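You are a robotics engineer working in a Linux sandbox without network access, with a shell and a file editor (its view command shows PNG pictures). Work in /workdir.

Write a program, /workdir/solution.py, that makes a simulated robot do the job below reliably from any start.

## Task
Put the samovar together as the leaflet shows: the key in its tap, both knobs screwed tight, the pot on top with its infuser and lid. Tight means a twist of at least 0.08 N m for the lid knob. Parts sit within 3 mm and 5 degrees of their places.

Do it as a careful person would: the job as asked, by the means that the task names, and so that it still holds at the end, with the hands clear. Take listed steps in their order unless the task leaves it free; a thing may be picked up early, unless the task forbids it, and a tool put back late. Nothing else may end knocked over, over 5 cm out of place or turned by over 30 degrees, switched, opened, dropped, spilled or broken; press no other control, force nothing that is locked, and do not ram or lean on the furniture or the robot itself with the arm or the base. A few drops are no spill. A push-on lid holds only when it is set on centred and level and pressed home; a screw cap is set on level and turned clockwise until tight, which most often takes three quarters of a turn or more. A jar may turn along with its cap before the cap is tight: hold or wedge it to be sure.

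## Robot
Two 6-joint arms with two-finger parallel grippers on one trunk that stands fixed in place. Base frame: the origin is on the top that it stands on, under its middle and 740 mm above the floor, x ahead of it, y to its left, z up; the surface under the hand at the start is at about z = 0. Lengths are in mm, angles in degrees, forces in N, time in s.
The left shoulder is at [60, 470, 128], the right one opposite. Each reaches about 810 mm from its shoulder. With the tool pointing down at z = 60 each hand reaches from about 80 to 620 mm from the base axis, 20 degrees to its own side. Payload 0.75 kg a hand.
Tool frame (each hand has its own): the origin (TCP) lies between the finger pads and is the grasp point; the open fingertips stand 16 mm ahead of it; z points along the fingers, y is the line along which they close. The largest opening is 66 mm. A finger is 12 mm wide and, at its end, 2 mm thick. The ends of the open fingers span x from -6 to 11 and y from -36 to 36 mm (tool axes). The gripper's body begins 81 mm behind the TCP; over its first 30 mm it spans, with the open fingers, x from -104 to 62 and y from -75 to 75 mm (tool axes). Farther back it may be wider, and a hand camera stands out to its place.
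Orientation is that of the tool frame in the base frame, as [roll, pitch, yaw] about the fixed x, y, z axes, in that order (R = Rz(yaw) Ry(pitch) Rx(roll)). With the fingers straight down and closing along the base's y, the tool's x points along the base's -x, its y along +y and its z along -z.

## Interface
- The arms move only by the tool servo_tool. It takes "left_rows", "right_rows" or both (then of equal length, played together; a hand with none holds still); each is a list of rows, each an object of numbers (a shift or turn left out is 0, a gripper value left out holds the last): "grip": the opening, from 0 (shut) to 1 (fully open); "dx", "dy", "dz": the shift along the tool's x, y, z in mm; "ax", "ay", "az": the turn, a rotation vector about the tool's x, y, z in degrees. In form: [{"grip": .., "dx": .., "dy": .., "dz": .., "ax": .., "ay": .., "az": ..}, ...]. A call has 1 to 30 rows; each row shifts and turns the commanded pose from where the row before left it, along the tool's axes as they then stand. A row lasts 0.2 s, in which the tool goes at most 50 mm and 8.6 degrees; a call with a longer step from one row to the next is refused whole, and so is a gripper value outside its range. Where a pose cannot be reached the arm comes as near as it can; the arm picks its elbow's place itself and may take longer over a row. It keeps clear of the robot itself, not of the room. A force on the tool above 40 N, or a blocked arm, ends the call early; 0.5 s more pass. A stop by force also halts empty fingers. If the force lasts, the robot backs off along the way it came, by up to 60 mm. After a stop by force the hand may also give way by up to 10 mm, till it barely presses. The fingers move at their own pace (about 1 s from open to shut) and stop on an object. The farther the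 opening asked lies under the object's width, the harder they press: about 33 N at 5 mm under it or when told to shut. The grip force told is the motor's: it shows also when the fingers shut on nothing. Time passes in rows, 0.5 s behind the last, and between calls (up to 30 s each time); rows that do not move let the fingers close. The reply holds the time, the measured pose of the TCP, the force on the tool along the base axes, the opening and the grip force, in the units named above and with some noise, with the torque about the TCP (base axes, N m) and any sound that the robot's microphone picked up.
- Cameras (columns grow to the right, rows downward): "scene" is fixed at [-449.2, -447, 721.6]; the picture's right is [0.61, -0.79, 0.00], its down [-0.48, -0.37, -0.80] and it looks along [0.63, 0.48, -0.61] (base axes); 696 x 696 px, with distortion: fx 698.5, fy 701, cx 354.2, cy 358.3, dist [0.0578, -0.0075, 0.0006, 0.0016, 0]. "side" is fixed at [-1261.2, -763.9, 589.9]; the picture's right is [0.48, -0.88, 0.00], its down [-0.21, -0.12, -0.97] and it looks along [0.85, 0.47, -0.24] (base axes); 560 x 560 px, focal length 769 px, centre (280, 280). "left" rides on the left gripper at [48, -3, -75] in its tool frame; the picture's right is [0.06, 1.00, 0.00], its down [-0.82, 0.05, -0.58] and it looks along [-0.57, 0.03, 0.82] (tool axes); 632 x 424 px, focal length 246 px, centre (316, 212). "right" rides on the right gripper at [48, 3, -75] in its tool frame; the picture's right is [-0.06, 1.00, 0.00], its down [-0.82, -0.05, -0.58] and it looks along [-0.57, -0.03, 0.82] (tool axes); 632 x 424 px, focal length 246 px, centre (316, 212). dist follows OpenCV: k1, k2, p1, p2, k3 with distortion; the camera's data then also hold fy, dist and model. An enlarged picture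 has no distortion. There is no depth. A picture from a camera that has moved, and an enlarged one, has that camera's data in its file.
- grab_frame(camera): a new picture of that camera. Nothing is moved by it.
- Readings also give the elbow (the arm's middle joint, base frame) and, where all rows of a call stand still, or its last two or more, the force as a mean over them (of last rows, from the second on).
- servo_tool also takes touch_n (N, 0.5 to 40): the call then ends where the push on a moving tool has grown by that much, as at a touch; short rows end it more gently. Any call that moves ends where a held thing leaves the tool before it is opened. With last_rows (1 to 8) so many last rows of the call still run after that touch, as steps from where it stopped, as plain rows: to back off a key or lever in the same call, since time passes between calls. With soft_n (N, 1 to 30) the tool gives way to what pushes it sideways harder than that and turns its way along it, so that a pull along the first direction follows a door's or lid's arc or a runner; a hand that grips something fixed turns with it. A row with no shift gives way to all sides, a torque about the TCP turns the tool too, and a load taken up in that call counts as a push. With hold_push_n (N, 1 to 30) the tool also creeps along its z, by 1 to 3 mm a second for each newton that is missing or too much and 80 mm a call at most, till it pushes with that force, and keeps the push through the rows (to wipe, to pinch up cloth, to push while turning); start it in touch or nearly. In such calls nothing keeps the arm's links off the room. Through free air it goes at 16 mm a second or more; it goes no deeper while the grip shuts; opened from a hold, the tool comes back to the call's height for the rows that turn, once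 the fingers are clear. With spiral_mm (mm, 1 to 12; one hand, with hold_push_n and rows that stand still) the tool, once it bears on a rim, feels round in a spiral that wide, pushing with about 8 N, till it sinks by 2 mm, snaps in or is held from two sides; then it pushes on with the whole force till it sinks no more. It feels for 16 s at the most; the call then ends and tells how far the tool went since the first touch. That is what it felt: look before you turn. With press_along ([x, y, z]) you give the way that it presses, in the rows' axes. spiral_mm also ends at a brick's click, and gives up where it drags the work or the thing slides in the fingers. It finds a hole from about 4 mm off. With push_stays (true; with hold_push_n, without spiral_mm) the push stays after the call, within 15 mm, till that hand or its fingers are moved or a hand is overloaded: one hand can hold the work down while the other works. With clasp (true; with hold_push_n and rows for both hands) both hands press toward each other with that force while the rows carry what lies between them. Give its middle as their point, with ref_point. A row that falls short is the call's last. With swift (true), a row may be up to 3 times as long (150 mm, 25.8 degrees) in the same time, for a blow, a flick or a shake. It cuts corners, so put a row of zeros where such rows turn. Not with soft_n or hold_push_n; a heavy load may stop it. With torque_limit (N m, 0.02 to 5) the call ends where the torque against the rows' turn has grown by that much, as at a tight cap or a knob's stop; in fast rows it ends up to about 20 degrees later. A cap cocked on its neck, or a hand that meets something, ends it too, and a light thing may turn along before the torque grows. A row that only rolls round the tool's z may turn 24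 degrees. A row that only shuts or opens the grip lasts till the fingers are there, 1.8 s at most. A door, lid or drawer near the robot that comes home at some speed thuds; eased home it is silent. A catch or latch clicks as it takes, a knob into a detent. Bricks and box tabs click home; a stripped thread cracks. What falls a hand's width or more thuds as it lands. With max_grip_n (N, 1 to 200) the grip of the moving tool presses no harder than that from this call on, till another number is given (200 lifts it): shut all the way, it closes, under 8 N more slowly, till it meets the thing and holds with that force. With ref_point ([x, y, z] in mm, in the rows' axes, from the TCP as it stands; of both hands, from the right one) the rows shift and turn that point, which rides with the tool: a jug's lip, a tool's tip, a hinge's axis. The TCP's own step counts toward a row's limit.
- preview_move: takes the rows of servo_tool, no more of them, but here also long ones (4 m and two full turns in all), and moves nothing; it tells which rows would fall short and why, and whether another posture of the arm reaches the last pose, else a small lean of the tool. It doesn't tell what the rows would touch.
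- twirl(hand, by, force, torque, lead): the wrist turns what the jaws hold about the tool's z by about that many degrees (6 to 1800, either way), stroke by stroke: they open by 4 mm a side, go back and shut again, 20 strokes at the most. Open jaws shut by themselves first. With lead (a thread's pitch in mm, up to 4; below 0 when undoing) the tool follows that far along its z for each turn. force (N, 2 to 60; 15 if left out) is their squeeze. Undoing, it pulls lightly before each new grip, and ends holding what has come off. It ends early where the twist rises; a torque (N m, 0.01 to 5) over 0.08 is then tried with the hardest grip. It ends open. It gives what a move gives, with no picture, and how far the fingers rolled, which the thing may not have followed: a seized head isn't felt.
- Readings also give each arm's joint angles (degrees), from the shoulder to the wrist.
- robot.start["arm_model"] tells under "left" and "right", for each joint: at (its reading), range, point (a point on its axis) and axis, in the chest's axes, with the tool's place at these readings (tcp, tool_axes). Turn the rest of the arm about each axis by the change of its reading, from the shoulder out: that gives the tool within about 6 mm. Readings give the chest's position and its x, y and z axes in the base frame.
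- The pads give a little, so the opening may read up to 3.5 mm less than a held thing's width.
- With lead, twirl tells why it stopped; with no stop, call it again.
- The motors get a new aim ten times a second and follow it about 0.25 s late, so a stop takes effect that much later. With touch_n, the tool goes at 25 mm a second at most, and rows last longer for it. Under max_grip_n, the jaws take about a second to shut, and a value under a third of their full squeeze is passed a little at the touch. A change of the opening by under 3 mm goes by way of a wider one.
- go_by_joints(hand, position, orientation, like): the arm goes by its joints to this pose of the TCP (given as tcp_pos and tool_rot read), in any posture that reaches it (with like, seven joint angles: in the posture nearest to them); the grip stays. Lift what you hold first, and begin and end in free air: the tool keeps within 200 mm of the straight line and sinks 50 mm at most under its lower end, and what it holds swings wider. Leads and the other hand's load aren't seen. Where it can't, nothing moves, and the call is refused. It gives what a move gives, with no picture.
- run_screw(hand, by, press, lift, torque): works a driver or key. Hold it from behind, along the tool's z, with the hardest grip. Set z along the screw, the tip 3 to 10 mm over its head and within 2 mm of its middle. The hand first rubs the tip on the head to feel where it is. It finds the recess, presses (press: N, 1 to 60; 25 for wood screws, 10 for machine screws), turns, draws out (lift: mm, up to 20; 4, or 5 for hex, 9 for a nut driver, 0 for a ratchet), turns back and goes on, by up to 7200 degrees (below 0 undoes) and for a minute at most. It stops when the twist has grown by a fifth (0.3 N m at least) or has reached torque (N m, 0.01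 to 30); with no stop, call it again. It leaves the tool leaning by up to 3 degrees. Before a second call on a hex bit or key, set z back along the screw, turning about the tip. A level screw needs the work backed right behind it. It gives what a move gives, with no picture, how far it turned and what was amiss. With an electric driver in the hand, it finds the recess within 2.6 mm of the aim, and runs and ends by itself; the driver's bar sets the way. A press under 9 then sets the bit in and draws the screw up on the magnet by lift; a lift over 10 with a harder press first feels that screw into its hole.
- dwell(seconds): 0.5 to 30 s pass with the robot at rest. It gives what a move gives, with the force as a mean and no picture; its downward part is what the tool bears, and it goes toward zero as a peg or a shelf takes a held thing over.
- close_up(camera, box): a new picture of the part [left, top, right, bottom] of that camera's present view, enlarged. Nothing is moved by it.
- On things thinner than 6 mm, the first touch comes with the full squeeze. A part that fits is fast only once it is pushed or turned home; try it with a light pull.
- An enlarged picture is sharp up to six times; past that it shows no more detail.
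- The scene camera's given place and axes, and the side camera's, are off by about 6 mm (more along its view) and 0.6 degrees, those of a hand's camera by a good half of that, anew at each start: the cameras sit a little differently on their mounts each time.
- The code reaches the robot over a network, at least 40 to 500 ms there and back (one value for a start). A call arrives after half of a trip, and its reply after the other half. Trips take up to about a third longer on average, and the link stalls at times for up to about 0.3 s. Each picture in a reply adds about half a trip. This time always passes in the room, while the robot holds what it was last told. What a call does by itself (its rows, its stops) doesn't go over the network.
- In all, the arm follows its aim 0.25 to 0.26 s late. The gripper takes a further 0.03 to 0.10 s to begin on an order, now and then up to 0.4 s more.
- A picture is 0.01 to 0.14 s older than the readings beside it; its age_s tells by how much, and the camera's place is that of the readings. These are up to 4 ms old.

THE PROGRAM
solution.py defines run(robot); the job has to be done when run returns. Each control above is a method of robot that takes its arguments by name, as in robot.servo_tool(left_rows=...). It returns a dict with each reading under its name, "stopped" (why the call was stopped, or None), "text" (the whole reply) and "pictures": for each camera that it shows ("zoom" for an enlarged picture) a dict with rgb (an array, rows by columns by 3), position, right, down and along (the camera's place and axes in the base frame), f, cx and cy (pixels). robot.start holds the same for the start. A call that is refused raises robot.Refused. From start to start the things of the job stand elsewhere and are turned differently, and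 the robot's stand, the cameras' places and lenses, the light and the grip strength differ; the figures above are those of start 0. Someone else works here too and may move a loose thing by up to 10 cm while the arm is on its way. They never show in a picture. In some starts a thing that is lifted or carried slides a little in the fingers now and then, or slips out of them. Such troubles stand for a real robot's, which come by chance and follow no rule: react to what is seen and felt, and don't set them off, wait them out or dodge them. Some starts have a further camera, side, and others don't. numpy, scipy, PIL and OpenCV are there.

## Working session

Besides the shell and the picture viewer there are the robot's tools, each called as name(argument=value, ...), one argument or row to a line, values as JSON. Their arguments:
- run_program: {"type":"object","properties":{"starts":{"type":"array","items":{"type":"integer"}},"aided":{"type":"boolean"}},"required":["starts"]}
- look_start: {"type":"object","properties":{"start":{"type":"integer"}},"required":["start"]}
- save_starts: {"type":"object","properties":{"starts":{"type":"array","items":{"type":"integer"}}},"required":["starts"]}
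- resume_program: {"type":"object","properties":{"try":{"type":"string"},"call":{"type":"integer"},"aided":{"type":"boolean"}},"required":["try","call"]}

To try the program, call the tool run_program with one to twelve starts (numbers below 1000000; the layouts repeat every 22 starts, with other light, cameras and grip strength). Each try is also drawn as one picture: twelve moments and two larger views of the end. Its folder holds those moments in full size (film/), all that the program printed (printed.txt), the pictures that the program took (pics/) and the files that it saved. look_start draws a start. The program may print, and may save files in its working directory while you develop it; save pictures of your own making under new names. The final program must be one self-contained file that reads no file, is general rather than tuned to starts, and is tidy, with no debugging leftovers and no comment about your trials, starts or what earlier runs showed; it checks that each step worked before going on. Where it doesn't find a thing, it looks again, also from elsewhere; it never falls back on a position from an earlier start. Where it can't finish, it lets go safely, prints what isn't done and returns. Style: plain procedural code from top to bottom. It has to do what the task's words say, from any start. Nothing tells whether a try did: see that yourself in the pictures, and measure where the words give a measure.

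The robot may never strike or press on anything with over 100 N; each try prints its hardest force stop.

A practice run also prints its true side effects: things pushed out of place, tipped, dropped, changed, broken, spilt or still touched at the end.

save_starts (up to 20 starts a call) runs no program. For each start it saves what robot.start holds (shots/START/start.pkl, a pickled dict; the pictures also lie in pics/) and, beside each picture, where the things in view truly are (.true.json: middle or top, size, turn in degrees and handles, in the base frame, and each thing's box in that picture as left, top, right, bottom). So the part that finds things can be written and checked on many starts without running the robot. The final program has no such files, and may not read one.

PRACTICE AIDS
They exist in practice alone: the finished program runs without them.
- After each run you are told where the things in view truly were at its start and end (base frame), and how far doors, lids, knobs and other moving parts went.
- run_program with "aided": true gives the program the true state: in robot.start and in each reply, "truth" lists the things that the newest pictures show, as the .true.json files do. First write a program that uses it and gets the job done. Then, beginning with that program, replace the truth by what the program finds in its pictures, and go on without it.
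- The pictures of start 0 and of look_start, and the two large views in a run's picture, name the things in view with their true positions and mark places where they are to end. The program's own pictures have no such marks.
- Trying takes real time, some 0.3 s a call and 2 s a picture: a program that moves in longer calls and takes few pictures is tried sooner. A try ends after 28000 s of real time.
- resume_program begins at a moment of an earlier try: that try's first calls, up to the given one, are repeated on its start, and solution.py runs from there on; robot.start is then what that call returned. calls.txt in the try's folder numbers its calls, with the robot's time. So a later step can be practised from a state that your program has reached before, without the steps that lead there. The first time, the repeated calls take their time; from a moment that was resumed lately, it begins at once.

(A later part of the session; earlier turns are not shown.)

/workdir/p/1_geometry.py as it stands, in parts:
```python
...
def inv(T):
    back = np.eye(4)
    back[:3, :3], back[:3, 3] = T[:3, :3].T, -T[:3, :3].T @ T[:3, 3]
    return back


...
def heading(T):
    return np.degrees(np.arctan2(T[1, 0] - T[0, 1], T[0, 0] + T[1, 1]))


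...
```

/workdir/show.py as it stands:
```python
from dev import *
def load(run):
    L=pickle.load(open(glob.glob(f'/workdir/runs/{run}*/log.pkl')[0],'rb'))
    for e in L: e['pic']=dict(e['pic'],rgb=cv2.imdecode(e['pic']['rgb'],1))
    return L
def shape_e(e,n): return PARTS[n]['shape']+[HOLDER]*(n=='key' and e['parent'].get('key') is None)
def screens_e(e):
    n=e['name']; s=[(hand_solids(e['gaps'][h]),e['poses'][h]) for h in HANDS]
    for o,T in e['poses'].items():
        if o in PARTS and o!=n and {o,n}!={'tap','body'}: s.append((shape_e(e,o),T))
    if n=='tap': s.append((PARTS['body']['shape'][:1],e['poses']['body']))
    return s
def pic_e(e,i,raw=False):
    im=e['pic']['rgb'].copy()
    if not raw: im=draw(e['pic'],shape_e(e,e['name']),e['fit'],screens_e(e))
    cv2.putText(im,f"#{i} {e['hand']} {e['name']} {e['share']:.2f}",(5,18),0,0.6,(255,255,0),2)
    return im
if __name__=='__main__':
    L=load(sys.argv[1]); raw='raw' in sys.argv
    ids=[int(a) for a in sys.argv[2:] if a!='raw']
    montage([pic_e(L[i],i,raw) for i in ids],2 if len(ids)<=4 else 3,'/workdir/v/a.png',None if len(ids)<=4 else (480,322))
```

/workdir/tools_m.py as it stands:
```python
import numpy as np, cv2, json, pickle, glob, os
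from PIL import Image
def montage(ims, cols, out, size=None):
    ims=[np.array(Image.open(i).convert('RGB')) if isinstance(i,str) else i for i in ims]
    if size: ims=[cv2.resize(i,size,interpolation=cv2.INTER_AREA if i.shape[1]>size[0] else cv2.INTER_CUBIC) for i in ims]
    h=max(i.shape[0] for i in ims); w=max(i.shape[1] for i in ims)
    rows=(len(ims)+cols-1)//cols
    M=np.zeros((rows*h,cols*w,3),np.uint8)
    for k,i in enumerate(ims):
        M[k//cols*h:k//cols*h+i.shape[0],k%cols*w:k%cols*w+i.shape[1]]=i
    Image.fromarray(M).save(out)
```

View /workdir/runs/019_start7/film.png

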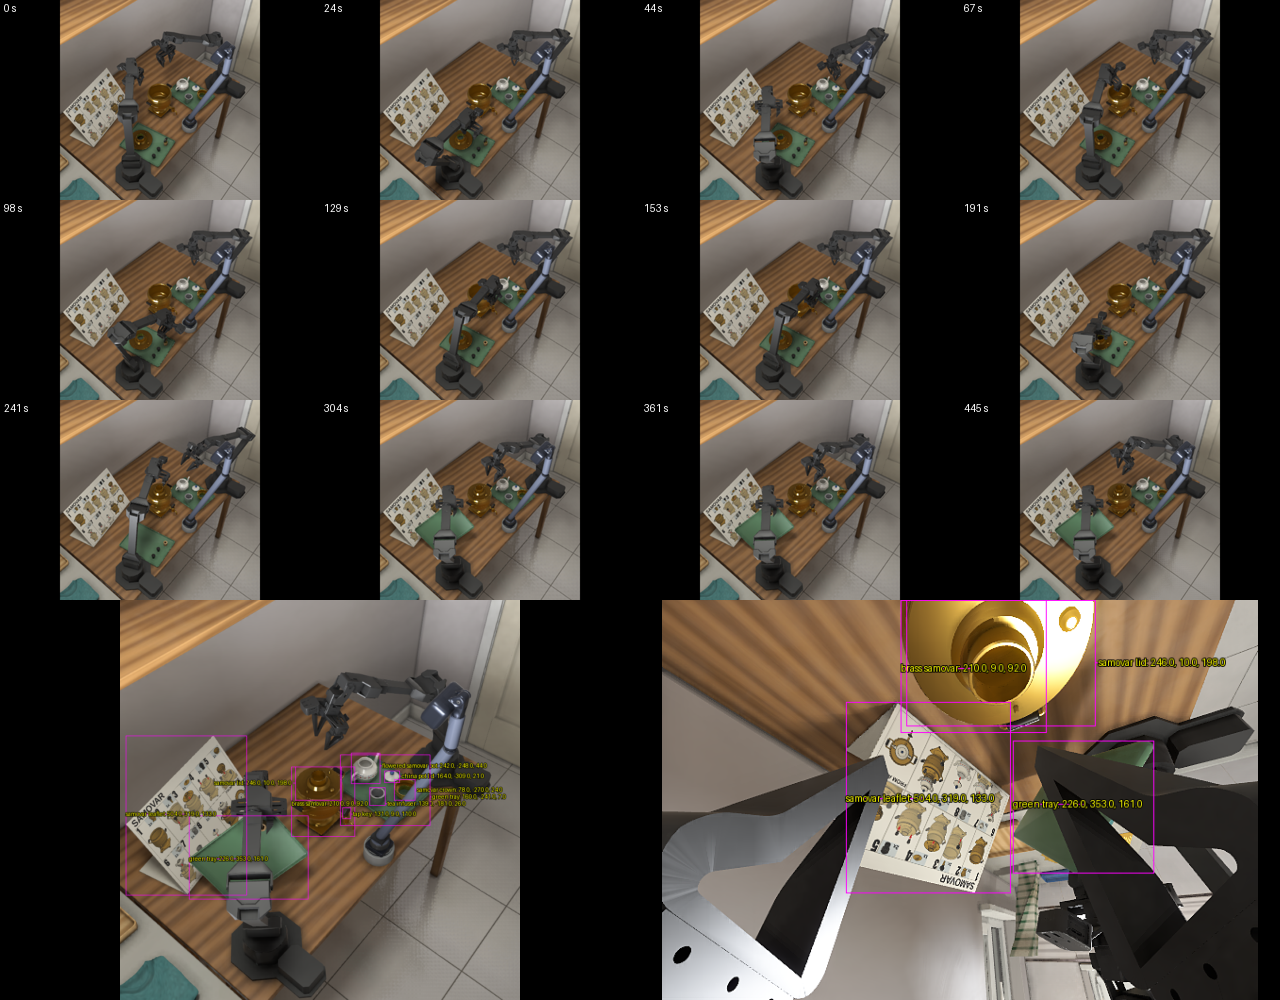

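```bash
cd /workdir; grep -E "confirm|search" runs/019_start7/trace.txt | head -24 | cut -c1-170; for s in 9 15 16; do echo == $s; grep -B22 -m1 "TROUBLE" runs/019_start$s/trace.txt | cut -c1-150; done
```

```text
[6]   see left lid #0 share 0.62 sig 1.4 d [-0.8  2.7 -1.6] [ 1.8 -2.8  1.1] search
[6]   see left lid #1 share 0.52 sig 1.4 d [-0.8  2.7 -1.7] [ 1.8 -2.7 -0.9] search
[6]   see left lid #2 share 0.57 sig 1.4 d [-0.8  2.7 -1.7] [ 1.8 -2.7  1.4] search
[6] confirm left lid True [189.  285.    4.2] (array([171.4, 277.7,   4.2]), np.float64(-82.5))
[7]   see left key #3 share 0.21 sig 1.1 d [-3.3  2.9  0.6] [-0.4  0.9  0.8] search
[7]   see left key #4 share 0.24 sig 3.9 d [-1.8  3.7 12.2] [ 0.5  1.6 -0.4] search
[7]   see left key #5 share 0.19 sig 3.0 d [-8.5  0.8 -8.8] [  0.4   0.  -12.3] search
[7] confirm left key False [ 51.  263.    8.2] 
[8]   see left key #6 share 0.13 sig 0.5 d [ 0.5 -4.8  0.7] [ 0.4 -0.1 -1.7] search
[8]   see left key #7 share 0.12 sig 1.6 d [ 5.8 -3.3 -0.5] [ 1.1 -0.9 -0.6] search
[8]   see left key #8 share 0.11 sig 0.7 d [ 3.9  7.4 -1.8] [ 0.2 -0.2 -1.7] search
[8] confirm left key False [135.  189.    8.2] 
[9]   see left key #9 share 0.17 sig 2.5 d [2.9 3.3 2.2] [-1.4 -1.5 -8.5] search
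[9]   see left key #10 share 0.16 sig 1.9 d [ 0.3  3.1 -2.5] [ 1.2 -0.6  8.3] search
[9]   see left key #11 share 0.15 sig 1.4 d [-3.3  4.4  2.7] [-0.3  0.   9.6] search
[9] confirm left key False [175.  195.    8.2] 
[10]   see left left knob #12 share 0.41 sig 2.1 d [-2.6  4.1  5.9] [ 1.7 -0.   0.4] search
[10] confirm left left knob True [ 41.  207.    4.2] (array([ 36.5, 208.9,   4.2]), np.float64(0.0))
[13]   see left key #13 share 0.22 sig 0.6 d [-2.8 -1.3 -1.3] [-0.2  0.3  0.3] search
[13]   see left key #14 share 0.25 sig 1.3 d [-2.8 -1.3 -1.4] [ 1.   0.5 -3.4] search
[13]   see left key #15 share 0.24 sig 1.2 d [-8.4  0.6 -3.8] [ 0.1 -0.4  3.8] search
[13] confirm left key False [ 33.  317.    8.2] 
[14]   see left key #16 share 0.31 sig 1.8 d [-2.5 -3.8 -3.6] [-0.1 -1.2 -6.6] search
[14]   see left key #17 share 0.30 sig 1.5 d [-2.4 -3.5 -2.4] [-1.1 -0.4 -3.5] search
== 9
[193]   unseen right lid
[193] SEAT left knob [  -0.5    0.8    0.1 -113.6] lean 0.5 lidyaw -3.8 TRUTH samov:216,-11,0/-91/0 key:137,-10,80/89/0 lid:252,-11,176/-93/0 knobT:25
[194] travel left [253.3  45.8 276.1] miss [ 1.3  0.9  1.4 -0.1 -0.2 -0. ]
[195] gap left 31 30.6 0.0
[196]   see left left knob #65 share 0.82 sig 1.6 d [ 0.8  0.2 -0.4] [-0.5  0.1  0. ] 
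[197] settle 1 miss [-0.8  0.2  8.1 -0.1  0.3 -0.2]
[199]   see left left knob #66 share 0.82 sig 0.9 d [ 0.3 -0.1  0.1] [-0.4  0.2  0. ] 
[201] settle 2 miss [ 0.1 -0.3 -2.7 -0.   0.4  0.1]
[212] settle 10 miss [ 1.4 -0.   1.8 -0.1 -0.   0. ]
[213] gap left 0 20.2 26.1
[215] ROLL 70.6 0.044
[216] ROLL 164.8 0.036
[217] gap left 31 30.7 0.0
[220]   see left lid #67 share 0.61 sig 1.4 d [-0.  -0.5  0. ] [-0.2  0.4 -1.4] 
[221]   see left left knob #68 share 0.70 sig 0.7 d [ 0.  -0.3 -0.4] [-0.1  0.2 -0. ] 
[223] settle 2 miss [ 0.4  0.5  0.8 -0.1  0.   0.2]
[224] gap left 0 21.0 25.9
[226] ROLL 71.3 0.021
[227] ROLL 165.0 0.093
[228] gap left 31 30.5 0.1
[231]   see left lid #69 share 0.54 sig 2.3 d [-0.  -1.1  0. ] [0.  0.2 0.5] 
[232]   see left left knob #70 share 0.30 sig 1.5 d [-0.4  0.9 -0.6] [-0.2 -0.4  0.1] 
[232] TROUBLE left knob it is no longer where it was [('lid knob', [50.0, 328.0, 18.0], 0), ('lid knobTrue', [253.0, 44.0, 202.0], 0)]
== 15
[263] gap left 0 20.8 32.5
[265] ROLL -17.0 0.029
[266] ROLL 127.8 0.06
[267] ROLL 164.3 0.05
[268] gap left 31 30.8 0.0
[271]   see left lid #80 share 0.58 sig 1.0 d [ 0.  -0.4  0.1] [-0.1  0.1 -1.4] 
[272]   see left left knob #81 share 0.63 sig 1.8 d [ 0.2 -0.2 -1.7] [-0.5 -0.4 -0. ] 
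[275] settle 3 miss [-0.2  0.  -0.8  0.2  0.6 -0.1]
[276] gap left 0 20.5 32.3
[278] ROLL -75.2 0.032
[279] !! servo_tool stopped in row 17 (left hand): the torque grew by the amount asked; the commanded pose is now the measured one ['stopped in row 17
[279] ROLL -28.4 -0.059
[280] roll -27.4 lag 1.02 0.081
[281] roll -26.4 lag 1.1 0.151
[282] roll -25.4 lag 1.31 0.12
[283] roll -24.4 lag 1.0 0.111
[284] roll -23.4 lag 1.38 0.15
[285] roll -22.4 lag 1.25 0.15
[286] roll -21.4 lag 0.89 0.199
[287] gap left 31 30.5 0.1
[289]   see left lid #82 share 0.56 sig 2.0 d [-1.5 -0.1 -0.2] [-0.  0. -1.] 
[290]   see left left knob #83 share 0.27 sig 1.9 d [ 0.9 -0.2  0.7] [-0.5 -0.7 -0.2] 
[290] TROUBLE left knob it is no longer where it was [('lid knob', [56.0, 344.0, 18.0], 0), ('lid knobTrue', [245.0, 51.0, 200.0], 0)]
== 16
[426] SEAT right knob [ 0.4  0.8  0.7 97.2] lean 0.6 lidyaw -3.0 TRUTH samov:202,37,0/-91/0 key:123,38,80/89/0 lid:238,37,176/-95/0 knobT:243,93,186/-
[427] travel left [210. 300. 260.] miss [ 3.1  1.8 -1.7 -0.5 -0.1  0.7]
[429] travel right [233.1 -15.3 275.1] miss [-0.2 -1.3  3.5 -0.1 -0.5 -0.2]
[430] gap right 31 30.8 0.1
[431]   see right right knob #132 share 0.72 sig 2.0 d [-1.   1.4 -1.8] [ 0.6 -0.6  0.1] 
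[433] settle 2 miss [-0.4 -1.   6.1  0.5  0.9 -0.1]
[435]   see right right knob #133 share 0.79 sig 1.3 d [-0.2 -0.1 -1.4] [-0.2 -1.  -0. ] 
[436] settle 1 miss [-0.3  1.1 -5.   0.1  1.   0.3]
[441] settle 4 miss [-0.2  0.1  0.2 -0.1 -0.4 -0.1]
[442] gap right 0 20.5 33.3
[444] ROLL 70.3 0.03
[445] ROLL 164.7 0.03
[446] gap right 31 31.5 0.0
[449]   see right lid #134 share 0.62 sig 2.5 d [ 1.2 -1.3 -0.6] [-0.8 -0.3 -3.7] 
[450]   see right right knob #135 share 0.82 sig 1.4 d [ 0.6 -0.1 -1. ] [ 0.2 -0.6  0.1] 
[460] settle 10 miss [-0.5 -0.2 -0.4  0.2  0.2 -0.3]
[461] gap right 0 20.2 33.0
[463] ROLL 68.1 0.078
[464] ROLL 164.9 -0.0
[465] gap right 31 31.3 0.1
[468]   see right lid #136 share 0.54 sig 2.1 d [-0.6 -1.2 -0.1] [-0.4 -0.2  0.7] 
[469]   see right right knob #137 share 0.29 sig 3.1 d [0.9 2.1 3.7] [ 0.3  1.1 -0.1] 
[469] TROUBLE right knob it is no longer where it was [('lid knob', [71.0, 349.0, 63.0], 0), ('lid knobTrue', [242.0, 91.0, 200.0], 0), ('lid knobFals
```

```bash
cd /workdir; cat dev.py | head -50; cat > sh2.py <<'E'
from show import *
# usage: sh2.py run:start:id[r] ...
ims=[]; cache={}
for a in sys.argv[1:]:
    r,s,i=a.split(':'); k=f'{r}_start{s}/'
    if k not in cache:
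        cache[k]=pickle.load(open(f'/workdir/runs/{k}log.pkl','rb'))
    e=dict(cache[k][int(i.rstrip('r'))]); e['pic']=dict(e['pic'],rgb=cv2.imdecode(e['pic']['rgb'],1))
    ims.append(pic_e(e,f'{s}:{i}',i.endswith('r')))
montage(ims,2 if len(ims)<=4 else 3,'/workdir/v/a.png',None if len(ims)<=4 else (480,322))
E
python sh2.py 019:9:70 019:9:70r 019:15:83 019:15:83r 019:16:137 019:16:137r 019:9:68 019:7:12 019:7:12r
```

```text
import pickle,glob,sys,time,os
os.environ['OPENBLAS_NUM_THREADS']='1'
from tools_m import montage
for f in sorted(glob.glob('/workdir/p/[0-9]_*.py')): exec(compile(open(f).read(),f,'exec'))
np.set_printoptions(precision=2,suppress=True,linewidth=170)
TN={'pot':'flowered samovar pot','pot lid':'china pot lid','crown':'samovar crown','infuser':'tea infuser','left knob':'lid knob','right knob':'lid knob','lid':'samovar lid','key':'tap key','body':'brass samovar'}
def true_poses(truth,name):
    return [pose(t['centre'][:2]+[t['foot_top_z'][0]],(0,0,t['yaw']))@pose((0,35 if name=='body' else 0,0)) for t in truth if t['name']==TN[name]]
def draw(pic,shape,T,screens=(),im=None):
    im=pic['rgb'].copy() if im is None else im
    P,D,w=outline(pic,shape,T,screens)
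    for u,a in zip(pixel(pic,moved(T,P)),w): cv2.circle(im,tuple(int(v) for v in np.rint((u-.5)*8)),7,(255,0,255) if a>.9 else (0,255,255),-1,cv2.LINE_AA,3)
    return im
```

View /workdir/v/a.png

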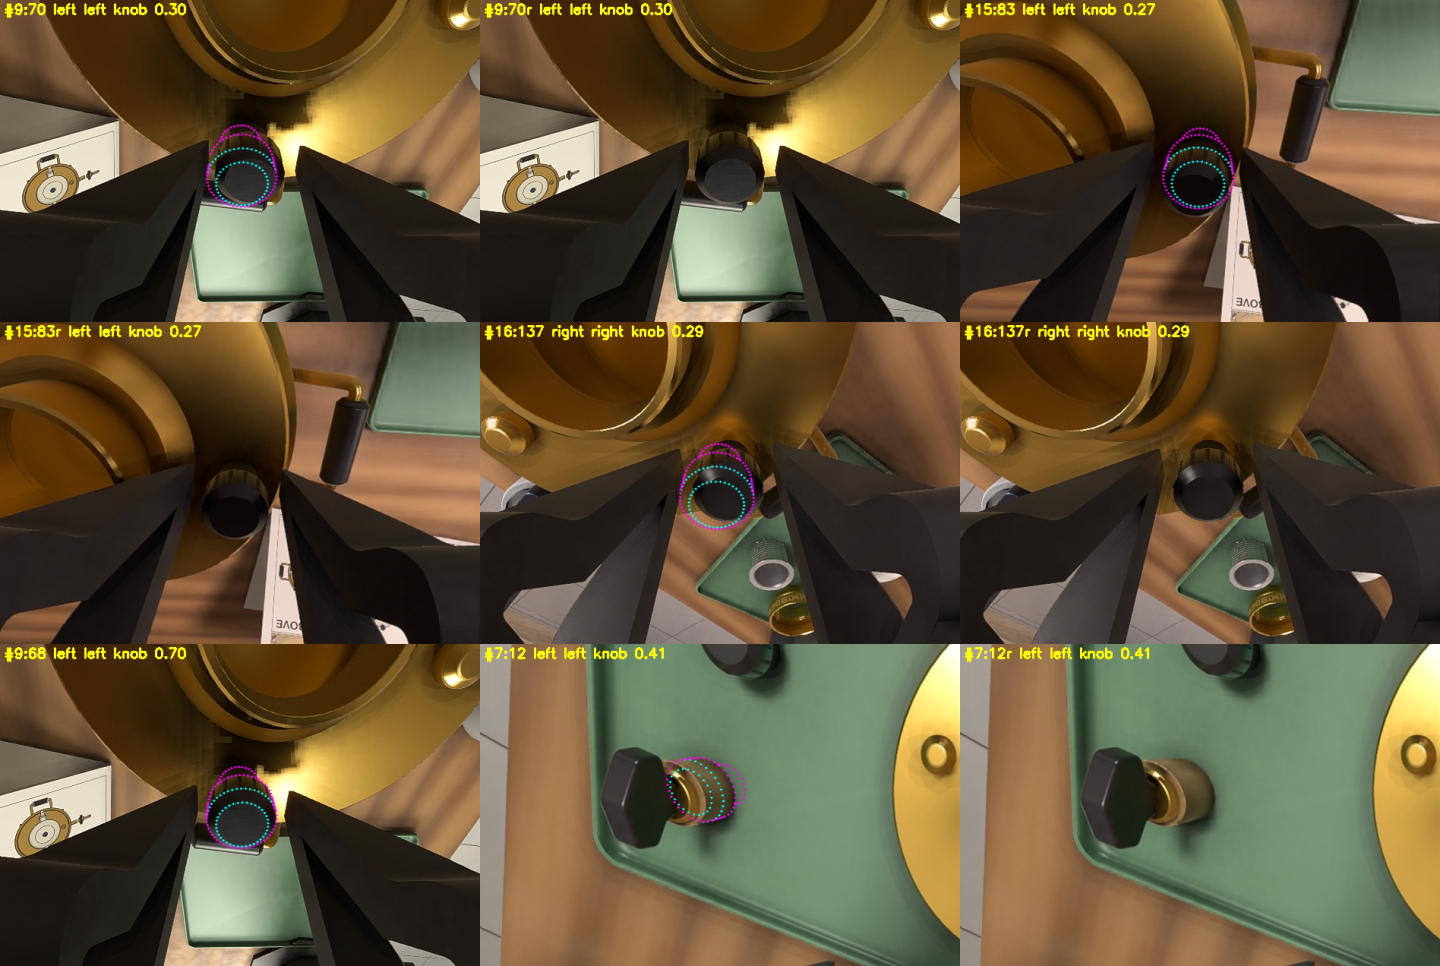

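```bash
cd /workdir; for s in 12 17; do echo == $s; grep -B9 -A3 -m1 "TROUBLE" runs/019_start$s/trace.txt | cut -c1-330; done; for s in 1 2 8 10 11; do echo == $s; grep -E "SEAT|TROUBLE|lowered" runs/019_start$s/trace.txt | sed -E 's/TRUTH.*(samov:[^ ]*).*( lid:[^ ]*).*/\1\2/' | cut -c1-130; done
```

```text
== 12
[323] SEAT left knob [-0.  -0.   0.3 -2.5] lean 0.3 lidyaw -2.5 TRUTH samov:203,32,0/-87/0 key:124,28,80/92/0 lid:238,35,176/-89/0 knobT:237,91,186/-53/0
[323] plan left right knob tilt 25 joints [-89.9  -0.7 137.4  -3.8  67.8   2.1]
[324] travel left [ 55.4 328.1  83.2] miss [ 2.2 -0.6  1.8  0.4  0.9  0.6]
[325] gap left 31 30.3 0.1
[326]   see left right knob #91 share 0.81 sig 2.4 d [ 2.   0.4 -0.7] [-0.9 -0.6 -0. ] 
[327] settle 1 miss [ 0.7  0.1  9.   0.1  0.5 -0.1]
[329]   see left right knob #92 share 0.84 sig 0.8 d [ 0.2  0.1 -0.4] [-0.4  0.1  0. ] 
[329] settle 0 miss [ 0.8 -0.   5.5 -0.1  0.3  0.1]
[330] !! servo_tool None ["left hand out of reach, approached as far as the arm can: row 2 (row 2: the arm would meet the robot's body; short by 5.0 mm and 0.0 degrees)"]
[330] TROUBLE right knob a pose was out of reach [('lid knob', [59.0, 355.0, 18.0], 0), ('lid knobTrue', [237.0, 91.0, 200.0], 0)]
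[331] gap left 31 30.3 0.0
[332] plan left right knob tilt 25 joints [-89.7  -0.7 137.6  -3.5  67.7   2.1]
[333] travel left [ 56.7 328.   83.2] miss [-0.2  0.2 -0.   0.   0.1 -0.1]
== 17
[334] SEAT left knob [-0.1  0.   0.6 -0.8] lean 0.5 lidyaw -0.8 TRUTH samov:233,2,0/-92/0 key:153,6,80/-92/0 lid:269,2,176/-93/0 knobT:271,58,186/-66/0
[334] plan left right knob tilt 20 joints [-89.1  -3.7 138.8  -1.2  65.5   2. ]
[335] travel left [ 60.6 327.7  85.3] miss [ 2.2 -0.9  0.9  0.2  0.3  0.6]
[336] gap left 31 30.5 0.1
[337]   see left right knob #103 share 0.71 sig 1.4 d [ 0.8 -1.1 -0.3] [-0.9 -0.8  0. ] 
[338] settle 1 miss [ 0.2 -0.5  6.7  0.2  0.1  0.5]
[340]   see left right knob #104 share 0.78 sig 1.3 d [ 0.4 -0.2 -0.9] [-0.7 -0.9  0.1] 
[340] settle 0 miss [ 0.2  0.2  4.1  0.2 -0.  -0.5]
[342] !! servo_tool None ["left hand out of reach, approached as far as the arm can: row 1 (row 1: the arm would meet the robot's body; short by 3.0 mm and 0.0 degrees)"]
[342] TROUBLE right knob a pose was out of reach [('lid knob', [61.0, 349.0, 18.0], 0), ('lid knobTrue', [271.0, 58.0, 200.0], 0)]
[343] gap left 31 30.5 0.1
[344] plan left right knob tilt 20 joints [-89.   -3.7 138.7  -1.1  65.4   1.9]
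[345] travel left [ 61.1 327.7  85.3] miss [-1.9 -1.  -7.  -0.2 -1.   0.2]
== 1
[79] lowered -0.1
[83] SEAT key [0.4 0.  0.1 0.3] lean 0.8 lidyaw -102.2 TRUTH samov:216,-2,0/-90/0 key:136,-2,80/-89/0
[117] lowered -0.2
[121] SEAT lid [-0.2 -0.5 -0.1 -0.1] lean 0.2 lidyaw -0.1 samov:216,-2,0/-90/0 lid:252,-1,176/-90/0
[160] lowered 0.0
[164] SEAT left knob [  -0.     0.5    0.1 -109.7] lean 0.5 lidyaw 0.2 samov:216,-2,0/-90/0 lid:251,-1,176/-90/0
[244] SEAT left knob [-0.2  0.   0.4 -0.1] lean 0.2 lidyaw -0.1 samov:216,-2,0/-90/0 lid:251,0,176/-90/0
[284] lowered 1.6
[290] SEAT right knob [ -0.2  -0.5   0.3 100.3] lean 0.5 lidyaw 0.1 samov:216,-2,0/-90/0 lid:251,0,176/-90/0
[421] SEAT right knob [-0.  -0.  -0.2 -0.4] lean 0.3 lidyaw -0.4 samov:216,-2,0/-90/0 lid:253,0,176/-92/0
[477] lowered 0.4
[483] SEAT crown [  -1.3   -0.2    0.2 -171.3] lean 0.4 lidyaw -1.3 samov:216,-2,0/-90/0 lid:252,-2,176/-92/0
[529] lowered -0.0
[534] SEAT pot [ 0.7 -0.1  0.2 -0.1] lean 0.4 lidyaw -1.4 samov:216,-2,0/-90/0 lid:252,-2,176/-92/0
[599] lowered 2.0
[605] SEAT infuser [-1.   0.3  1.2 20.1] lean 0.8 lidyaw -1.4 samov:216,-2,0/-90/0 lid:252,-2,176/-92/0
[650] lowered 0.1
[654] SEAT pot lid [  1.4  -0.3   0.  -10. ] lean 0.3 lidyaw -1.4 samov:216,-2,0/-90/0 lid:252,-4,296/-164/0
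== 2
[86] lowered -0.9
[90] SEAT key [0.9 0.4 0.4 0. ] lean 0.7 lidyaw -87.1 TRUTH samov:200,29,0/-91/0 key:121,30,80/89/0
[131] lowered 14.1
[148] lowered 0.0
[152] SEAT lid [0.  0.3 0.2 0.1] lean 0.2 lidyaw 0.1 samov:200,29,0/-91/0 lid:237,28,176/-92/0
[184] lowered -0.0
[188] SEAT left knob [   0.6    0.5    0.1 -119.6] lean 1.0 lidyaw 0.4 samov:200,29,0/-91/0 lid:237,29,176/-92/0
[390] SEAT left knob [ 0.2 -0.   0.2 -2.6] lean 0.1 lidyaw -2.6 samov:200,29,0/-91/0 lid:236,29,176/-96/0
[432] lowered 0.2
[438] SEAT right knob [-0.5  0.2  0.8 97.6] lean 0.9 lidyaw -2.6 samov:200,29,0/-91/0 lid:237,29,176/-95/0
[542] SEAT right knob [-0.2 -0.3  0.  -1.6] lean 0.9 lidyaw -1.6 samov:200,29,0/-91/0 lid:238,28,176/-95/0
[590] lowered -0.3
[596] SEAT crown [ 0.1 -0.3  0.2 -2.1] lean 0.8 lidyaw -2.1 samov:200,29,0/-91/0 lid:237,27,176/-95/0
[647] lowered 0.2
[652] SEAT pot [0.9 0.5 0.6 0.2] lean 0.3 lidyaw -2.1 samov:200,29,0/-91/0 lid:237,27,176/-95/0
[708] lowered 0.5
[714] SEAT infuser [  1.2   1.1   1.5 170. ] lean 0.3 lidyaw -2.1 samov:200,29,0/-91/0 lid:237,27,176/-95/0
[718] TROUBLE pot lid it is no longer where it was [('samovar lid', [237.0, 27.0, 198.0], 0), ('china pot lid', [247.0, -285.0, 21
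[765] lowered 0.0
[769] SEAT pot lid [ 1.8 -0.1 -0.   0.1] lean 0.3 lidyaw -2.1 samov:200,29,0/-91/0 lid:236,25,296/-178/0
== 8
[83] lowered -1.5
[87] SEAT key [-0.7 -0.2  0.4  0.3] lean 0.9 lidyaw -93.1 TRUTH samov:201,11,0/-93/0 key:121,14,80/-92/0
[123] lowered -0.1
[127] SEAT lid [-0.5 -0.7 -0.3  0.2] lean 0.1 lidyaw 0.2 samov:201,11,0/-93/0 lid:236,10,176/-93/0
[174] lowered -0.0
[178] SEAT left knob [  -0.9    0.9   -0.1 -119.9] lean 0.3 lidyaw -0.3 samov:201,11,0/-93/0 lid:237,10,176/-91/0
[293] SEAT left knob [ 0.  -0.   0.4 -0.3] lean 0.4 lidyaw -0.3 samov:201,11,0/-92/0 lid:236,10,176/-92/0
[333] lowered 0.3
[339] SEAT right knob [  0.1  -0.4   0.2 100.3] lean 0.3 lidyaw 0.1 samov:201,11,0/-92/0 lid:236,11,176/-92/0
[440] SEAT right knob [-0.1 -0.4 -0.2  0.2] lean 0.4 lidyaw 0.2 samov:201,11,0/-92/0 lid:238,10,176/-94/0
[491] lowered -0.1
[497] SEAT crown [   0.3   -1.1    0.2 -121.5] lean 0.1 lidyaw -1.5 samov:201,11,0/-92/0 lid:239,10,176/-94/0
[547] lowered 0.7
[552] SEAT pot [ 0.   1.5  0.5 -0.1] lean 0.4 lidyaw -1.6 samov:201,11,0/-92/0 lid:239,10,176/-94/0
[613] lowered 2.3
[619] SEAT infuser [  0.7   0.3   1.2 169.7] lean 0.2 lidyaw -1.6 samov:201,11,0/-92/0 lid:239,10,176/-94/0
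[663] lowered 0.2
[667] SEAT pot lid [ 0.9  0.6  0.1 -0.2] lean 0.2 lidyaw -1.6 samov:201,11,0/-92/0 lid:241,9,296/172/0
== 10
[93] lowered 24.0
[120] lowered -1.2
[124] SEAT key [-0.3 -0.3  0.8 -0.5] lean 0.9 lidyaw -84.7 TRUTH samov:217,-11,0/-91/0 key:138,-10,80/89/0
[160] lowered -0.6
[164] SEAT lid [ 0.2 -0.  -0.3 -0.1] lean 0.2 lidyaw -0.1 samov:217,-11,0/-91/0 lid:255,-11,176/-91/0
[199] lowered 0.1
[203] SEAT left knob [   0.3    0.7    0.  -110.6] lean 1.1 lidyaw -0.5 samov:217,-11,0/-91/0 lid:254,-10,176/-91/0
[344] SEAT left knob [-0.3 -0.   0.4 -1.9] lean 0.2 lidyaw -1.9 samov:217,-11,0/-91/0 lid:253,-10,176/-93/0
[384] lowered 5.2
[420] lowered 0.6
[426] SEAT right knob [-0.4  0.1  0.1 98.4] lean 0.3 lidyaw -1.8 samov:217,-11,0/-91/0 lid:253,-11,176/-93/0
[517] SEAT right knob [ 0.  -0.1  0.1 -1.9] lean 0.6 lidyaw -1.9 samov:217,-11,0/-91/0 lid:255,-11,176/-94/0
[520] TROUBLE crown it is no longer where it was [('samovar crown', [60.0, -222.0, 24.0], 0)]
[571] lowered 0.3
[577] SEAT crown [  0.1  -0.8   0.  -82.8] lean 0.6 lidyaw -2.8 samov:217,-11,0/-91/0 lid:255,-12,176/-94/0
[633] lowered 1.2
[638] SEAT pot [-1.3  1.4  0.4 -0.1] lean 0.4 lidyaw -2.9 samov:217,-11,0/-91/0 lid:255,-12,176/-94/0
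[695] lowered 1.1
[701] SEAT infuser [  0.3  -1.    1.3 159.8] lean 0.2 lidyaw -2.9 samov:217,-11,0/-91/0 lid:255,-12,176/-94/0
[742] lowered 0.3
[746] SEAT pot lid [ -0.1   0.3   0.3 139.9] lean 0.3 lidyaw -2.9 samov:217,-11,0/-91/0 lid:257,-11,296/39/0
== 11
[85] lowered -0.4
[89] SEAT key [0.7 0.6 0.9 0.4] lean 1.4 lidyaw -83.5 TRUTH samov:198,29,0/-92/0 key:119,32,80/88/0
[123] lowered 0.5
[127] SEAT lid [-0.3  0.8  0.7 -5.3] lean 0.2 lidyaw -5.2 samov:198,29,0/-92/0 lid:235,28,176/-98/0
[127] TROUBLE lid it does not sit right [('samovar lid', [235.0, 28.0, 198.0], 0), ('china pot lid', [164.0, -324.0, 21.0], 0), ('
[171] lowered 0.5
[175] SEAT lid [-0.5  0.6  0.5 -0.1] lean 0.2 lidyaw -0.1 samov:198,29,0/-92/0 lid:235,28,176/-93/0
[218] lowered -0.2
[222] SEAT left knob [   0.4    0.6    0.1 -101. ] lean 0.9 lidyaw -1.1 samov:198,29,0/-92/0 lid:234,28,176/-93/0
[320] SEAT left knob [-0.2  0.3  0.6  0.4] lean 0.6 lidyaw 0.4 samov:198,29,0/-92/0 lid:234,29,176/-92/0
[361] lowered 10.3
[380] lowered 4.2
[404] lowered -0.0
[410] SEAT right knob [ -0.3  -0.9   0.1 120.7] lean 1.6 lidyaw 0.4 samov:198,29,0/-92/0 lid:234,29,176/-92/0
[516] SEAT right knob [ 0.1  0.2 -0.2 -1.4] lean 1.3 lidyaw -1.4 samov:198,28,0/-93/0 lid:234,26,176/-95/0
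[571] lowered 0.1
[577] SEAT crown [-0.  -0.1  0.2 -2.9] lean 1.0 lidyaw -2.8 samov:198,28,0/-93/0 lid:234,26,176/-95/0
[636] lowered 0.2
[641] SEAT pot [-1.5 -0.1 -0.1  0.9] lean 0.5 lidyaw -2.8 samov:198,28,0/-93/0 lid:234,26,176/-95/0
[697] lowered 1.1
[703] SEAT infuser [-0.2  0.8  1.4 21.6] lean 0.4 lidyaw -2.7 samov:198,28,0/-93/0 lid:234,26,176/-95/0
[750] lowered -0.3
[754] SEAT pot lid [ 1.  -1.1 -0.3 -8.6] lean 0.5 lidyaw -2.7 samov:198,28,0/-93/0 lid:233,27,296/-173/0
```

```bash
cd /workdir; for s in 1 2 8 10 11 12 16 17; do echo == $s; grep -E "ROLL|roll |SEAT.*knob|torque grew" runs/019_start$s/trace.txt | awk '/torque grew/{printf "STOP "; next} /ROLL/{printf "R%d:%.2f ",$3,$4; next} /roll/{printf "%d ",$6*100; next} {print "|"}' | cut -c1-700; done
```

```text
== 1
|
R69:0.06 R164:0.02 R69:0.06 R164:0.05 R70:0.07 R164:0.06 R-17:0.03 R127:0.02 R164:0.02 R-76:0.03 STOP R-37:-0.01 6 16 18 |
|
R72:0.02 R165:0.03 R68:0.10 2 5 1 3 3 4 3 6 5 4 3 3 3 4 1 2 4 3 0 2 2 4 0 1 2 R165:0.04 R69:-0.01 R164:0.08 R-17:0.04 R127:0.01 R164:0.03 R-74:0.09 STOP R-33:-0.07 2 12 16 12 16 19 |
|
|
|
|
== 2
|
R70:0.01 R164:0.00 R72:0.02 R164:0.02 R72:0.03 R164:0.02 R-15:0.09 2 2 4 3 4 5 1 3 2 6 5 6 4 4 5 2 1 1 4 0 5 2 0 0 4 R154:0.05 R164:0.02 R-72:0.03 STOP R-25:-0.02 10 9 18 13 |
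|
R69:0.05 R165:0.03 R68:-0.00 R165:0.02 R68:0.02 R165:0.03 R-18:0.01 R126:0.03 R165:0.02 R-77:0.02 STOP R-44:-0.07 3 16 12 16 16 |
|
|
|
|
== 8
|
R68:0.02 R164:0.04 R72:0.02 R164:0.02 R72:0.03 R164:-0.02 R-14:0.04 R130:0.02 R164:0.05 R-72:0.04 STOP R-30:-0.04 3 7 18 15 |
|
R70:0.00 R164:0.00 R70:0.02 R164:0.03 R70:0.01 R164:0.06 R-14:0.03 R130:0.05 R164:0.02 R-77:0.03 STOP R-29:-0.01 2 12 14 16 |
|
|
|
|
== 10
|
R72:0.02 R164:0.07 R72:0.06 R164:0.04 R71:0.04 R164:-0.00 R-15:0.05 R129:0.03 R165:-0.01 R-72:0.06 STOP R-21:-0.09 1 15 11 15 16 17 19 |
|
R70:-0.01 R164:0.05 R71:0.03 R164:0.03 R70:0.07 R164:0.04 R-16:0.02 R128:0.04 R164:0.05 R-73:0.04 STOP R-28:-0.07 5 6 7 14 14 16 18 |
|
|
|
|
== 11
|
R71:0.07 R164:0.05 R70:0.03 R164:0.02 R71:0.08 R164:0.05 R-16:0.01 R129:0.03 R164:0.05 R-74:0.03 STOP R-31:-0.03 6 14 17 15 18 |
|
R67:0.04 R165:0.01 R68:0.07 R164:-0.00 R68:0.04 R164:0.04 R-18:0.05 R126:0.04 R164:0.05 R-76:0.04 STOP R-40:-0.11 -6 8 10 6 16 16 22 |
|
|
|
|
== 12
|
R68:0.04 R164:0.04 R68:0.05 R164:0.07 R71:0.04 R164:-0.02 R-19:0.05 R125:0.06 R164:0.03 R-76:0.03 STOP R-37:-0.04 7 20 18 |
== 16
|
R71:0.04 R164:0.05 R71:0.04 R164:0.04 R72:0.06 R164:0.06 R-18:0.00 R126:0.01 R164:0.07 R-77:0.05 STOP R-32:-0.03 6 12 12 14 15 18 15 19 |
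|
R70:0.03 R164:0.03 R68:0.08 R164:-0.00 
== 17
|
R71:0.06 R165:0.05 R71:0.04 R164:0.02 R72:0.11 R165:0.06 R-15:0.06 R129:0.05 R165:0.06 R-73:0.03 STOP R-33:0.02 11 16 16 13 15 12 17 17 17 18 18 |
```

```bash
cd /workdir; cat > t18.py <<'E'
from show import *
for s in sys.argv[2:]:
    L=pickle.load(open(f'runs/{sys.argv[1]}_start{s}/log.pkl','rb')); out=[]; last=None
    for e in L:
        if e['name']=='lid' and e['parent'].get('lid')=='body' and 'samovar lid' in e['truth'] and e['share']>.34 and 'crown' in e['parent'] and e['parent']['crown'] is None:
            tl,tb=e['truth']['samovar lid'],e['truth']['brass samovar']
            est=inv(e['poses']['body'])@e['fit']
            out.append(f"{e['call']}:{tl['yaw']-tb['yaw']:.0f}/{heading(est):.1f}")
    print(s,' '.join(out))
E
python t18.py 019 1 2 8 9 10 11 12 15 16 17
```

```text
1 120:0/-0.2 121:0/0.0 141:0/-0.1 146:0/0.1 164:0/0.5 183:-1/-0.6 195:-1/-1.2 208:-2/-1.5 221:0/0.0 235:0/-0.4 241:0/-0.1 244:0/-0.1 263:0/0.1 264:0/-0.0 270:0/0.1 271:0/0.0 289:0/0.0 290:0/0.5 310:-1/-0.4 354:-1/1.0 365:-1/1.7 385:-2/0.9 409:-2/1.3 417:-2/0.5 421:-2/-0.4
2 151:-1/0.1 152:-1/0.1 168:-1/0.3 173:-1/0.4 188:-1/0.5 216:-2/-0.5 233:-3/-0.7 252:-3/-0.4 292:-3/-1.8 313:-5/-2.9 325:-5/-1.9 336:-5/-2.9 345:-5/-2.5 352:-5/-2.6 359:-5/-2.6 368:-5/-2.7 383:-5/-2.6 390:-5/-2.6 406:-5/-2.8 407:-5/-2.9 413:-5/-2.5 414:-5/-2.7 437:-4/-2.6 438:-4/-2.2 462:-4/-2.7 476:-2/0.1 487:-2/1.1 507:-2/0.7 523:-4/-0.0 538:-4/-0.8 542:-4/-1.6
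8 126:0/-0.0 127:0/0.3 154:0/-0.0 159:0/-0.6 178:2/1.2 205:1/0.0 221:1/-0.5 240:0/-0.6 256:0/-0.8 278:0/-0.6 290:0/-0.3 293:0/-0.3 310:0/0.5 311:0/0.2 318:0/0.2 319:0/0.0 338:0/-0.1 339:0/0.6 369:0/-0.6 378:0/0.1 390:0/0.1 405:-1/0.4 421:-2/1.1 436:-2/0.5 440:-2/0.2
9 138:-4/-3.2 139:-4/-3.2 163:-4/-3.3 168:-4/-3.9 193:-2/-3.0 220:-4/-5.2 231:-1/-4.7
10 163:0/-0.1 164:0/-0.1 181:0/-0.2 186:0/-0.6 203:0/-0.6 230:-1/-1.8 245:-1/-0.7 256:-2/-2.3 266:-1/-0.7 281:-2/-4.1 287:-2/-1.6 296:-2/-4.1 304:-2/-2.5 312:-2/-2.6 320:-2/-2.3 333:-2/-2.6 340:-2/-1.9 344:-2/-1.9 362:-2/-2.4 363:-2/-1.9 368:-2/-2.2 369:-2/-2.1 387:-2/-2.2 388:-2/-2.1 395:-2/-1.4 396:-2/-1.9 425:-2/-1.8 426:-2/-1.4 453:-3/-3.2 465:-1/1.1 475:-1/0.7 487:-1/0.5 505:-3/1.3 513:-3/-0.6 517:-3/-1.9
11 126:-6/-5.7 127:-6/-5.0 133:-6/-5.5 136:-6/-5.5 174:-1/-0.2 175:-1/-0.0 200:-1/-0.1 205:-1/-1.2 222:-1/-0.8 239:-2/-1.8 252:-2/-1.9 271:-1/-0.6 291:-1/-0.9 310:-2/-2.3 316:0/0.1 320:0/0.4 339:0/0.0 340:0/-0.0 346:0/0.4 347:0/0.2 364:0/0.2 365:0/0.3 370:0/0.4 371:0/0.3 383:0/0.4 384:0/0.3 389:0/0.5 390:0/0.4 409:0/0.4 410:0/1.1 432:0/0.8 445:0/1.1 464:0/0.3 484:0/0.3 502:-3/0.6 512:-2/-2.3 516:-2/-1.4
12 137:-1/0.1 138:-1/-0.1 156:-1/0.0 161:-1/-0.8 179:-1/-1.3 205:-3/-2.5 218:-2/-1.2 229:-2/-2.2 242:-2/-1.9 259:-3/-2.0 266:-3/-1.8 274:-3/-3.1 281:-3/-3.2 289:-3/-3.1 298:-2/-2.9 307:-2/-4.8 317:-2/-2.4 323:-2/-2.4
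15 164:0/0.0 165:0/0.2 183:0/0.1 188:0/-0.2 207:1/-0.3 224:-1/-2.1 239:-2/-0.8 254:0/1.2 271:-1/-1.4 289:-9/-2.5
16 174:-1/-0.4 175:-1/-0.5 192:-1/-0.4 197:-1/-0.3 212:-1/-0.0 241:-2/-0.8 252:-2/0.0 263:-4/-1.5 276:-3/0.4 293:-4/-0.1 302:-4/-2.1 310:-4/-3.4 319:-4/-4.7 326:-4/-3.3 334:-4/-3.0 341:-4/-3.3 352:-4/-2.9 358:-4/-3.2 377:-4/-3.0 378:-4/-3.0 383:-4/-2.8 384:-4/-3.0 403:-4/-3.0 404:-4/-3.0 408:-4/-3.0 409:-4/-3.0 425:-4/-3.0 426:-4/-2.6 449:-7/-6.7 468:-3/-4.4
17 186:-1/0.0 187:-1/0.1 203:-1/0.4 204:-1/0.2 209:-1/0.0 210:-1/-0.6 227:0/-0.2 228:0/0.5 249:0/-0.6 262:0/-0.6 280:1/1.3 296:0/-0.4 324:-1/0.7 329:-1/-0.9 333:-1/-1.1 334:-1/-0.6
```

```bash
cd /workdir; for s in 1 2 10 11 15; do echo == $s; grep -E " low |lowered|SEAT" runs/019_start$s/trace.txt | python -c "
import sys,re
row=[]
for l in sys.stdin:
    if ' low ' in l:
        a=re.findall(r'-?\d+\.?\d*',l); row.append('%.0f:%.0f'%(float(a[3]),float(a[9])))
    elif 'lowered' in l: print(' '.join(row[-12:]),'->',l.split()[-1],end='  '); row=[]
    else: print(l.split('[')[1].split('SEAT')[1])
"; done
```

```text
== 1
23:2 20:3 19:3 17:2 14:3 10:3 10:3 8:3 4:2 3:3 1:3 -0:11 -> -0.1   key 
10:3 9:3 8:3 5:2 5:-2 4:2 -0:3 -0:4 0:2 0:4 -0:6 -0:3 -> -0.2   lid 
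11:4 10:5 6:4 6:4 5:3 4:3 2:4 0:5 0:6 0:8 0:10 -> 0.0   left knob 
 left knob 
8:5 7:5 7:4 4:5 2:5 1:6 1:6 1:7 2:2 2:2 -> 1.6   right knob 
 right knob 
11:6 10:6 9:5 6:5 4:6 3:5 1:5 0:6 0:3 0:-0 0:8 0:2 -> 0.4   crown 
13:-3 13:6 11:6 9:6 7:5 4:6 1:5 0:6 0:6 -0:7 -0:4 -0:9 -> -0.0   pot 
15:7 13:7 11:7 9:7 7:7 4:7 3:7 2:7 2:6 2:8 2:6 2:7 -> 2.0   infuser 
10:9 7:7 7:4 7:5 4:8 1:9 0:9 0:10 0:2 0:11 0:12 -> 0.1   pot lid 
== 2
19:3 17:2 16:3 13:3 11:3 9:3 7:3 5:3 2:3 0:3 -1:6 -1:13 -> -0.9   key 
13:2 14:-6 14:-3 14:-2 14:-0 -> 14.1  12:-2 10:1 7:1 5:1 4:1 2:1 1:2 0:6 0:12 -> 0.0   lid 
6:4 5:4 4:4 4:5 2:4 0:3 0:6 0:8 0:4 -0:9 -> -0.0   left knob 
 left knob 
10:-0 10:2 6:4 4:5 4:1 4:7 2:4 1:4 0:8 0:6 0:9 0:11 -> 0.2   right knob 
 right knob 
11:5 7:5 6:5 4:5 3:5 2:5 0:6 -0:7 0:4 0:7 -0:8 -0:9 -> -0.3   crown 
18:-1 18:1 17:3 13:3 12:3 8:4 4:3 3:3 1:7 0:7 0:7 0:8 -> 0.2   pot 
12:7 11:7 8:6 6:6 6:6 3:6 1:4 1:7 1:8 1:7 1:9 0:7 -> 0.5   infuser 
10:-0 10:0 9:6 3:5 0:7 0:7 0:8 0:8 0:3 0:9 -> 0.0   pot lid 
== 10
26:2 24:3 24:-2 24:0 24:2 24:-0 24:1 -> 24.0  18:7 16:4 11:3 11:3 10:3 8:4 6:4 4:4 2:4 0:4 -1:6 -1:12 -> -1.2   key 
9:3 8:3 8:-3 9:2 5:3 4:3 4:1 1:2 0:2 -0:5 -0:5 -1:8 -> -0.6   lid 
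7:5 5:5 4:5 3:5 0:5 0:5 0:3 -0:9 0:-4 0:0 -> 0.1   left knob 
 left knob 
11:6 10:6 6:3 6:-0 6:5 6:-4 6:4 5:5 -> 5.2  16:2 16:4 15:3 13:-4 12:3 9:-1 6:5 6:3 3:-1 3:2 1:10 1:10 -> 0.6   right knob 
 right knob 
13:6 10:6 9:6 8:6 5:6 3:6 1:6 1:6 0:5 0:8 0:9 0:2 -> 0.3   crown 
26:1 25:-2 25:3 22:2 20:0 18:3 13:4 12:2 9:4 4:5 1:9 1:10 -> 1.2   pot 
14:8 12:2 10:6 8:7 7:8 4:7 2:7 1:7 1:8 1:8 1:9 1:6 -> 1.1   infuser 
9:10 6:9 4:9 3:9 1:9 1:8 0:5 0:10 0:5 0:11 -> 0.3   pot lid 
== 11
20:3 17:3 16:1 12:3 11:3 10:3 8:3 6:3 4:3 2:3 0:3 -0:13 -> -0.4   key 
9:2 6:2 3:2 1:4 1:5 1:6 0:7 1:3 1:8 -> 0.5   lid 
10:2 7:2 6:2 4:1 2:2 1:3 1:-3 1:-1 1:2 0:5 -> 0.5   lid 
7:3 5:3 2:3 0:4 0:5 -0:6 -0:6 -0:10 -> -0.2   left knob 
 left knob 
12:3 10:3 10:1 11:1 11:-1 11:-1 10:3 -> 10.3  9:4 6:2 5:4 5:4 4:9 -> 4.2  9:5 7:4 3:4 3:3 0:2 0:-3 0:3 -0:7 -0:9 -> -0.0   right knob 
 right knob 
13:6 11:6 10:3 7:6 6:6 2:6 1:6 0:7 0:7 -0:7 -0:8 0:5 -> 0.1   crown 
23:2 23:1 22:3 20:-6 21:-3 21:2 15:-3 15:3 10:4 6:4 0:4 0:9 -> 0.2   pot 
12:7 11:7 8:7 7:7 5:2 3:7 1:7 1:4 1:8 1:8 1:8 1:10 -> 1.1   infuser 
12:2 12:1 8:8 6:8 2:8 0:5 0:9 -0:9 -0:4 -0:10 -0:11 -> -0.3   pot lid 
== 15
15:2 14:4 12:3 11:3 10:4 7:4 6:2 4:3 2:3 1:4 -1:7 -1:13 -> -1.0   key 
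8:3 7:3 6:3 6:0 4:2 4:-1 2:2 2:-1 1:2 0:6 0:9 -> 0.3   lid 
9:5 7:4 7:0 7:1 6:4 3:5 2:4 2:1 0:4 0:-1 -0:11 -> -0.2   left knob 
```

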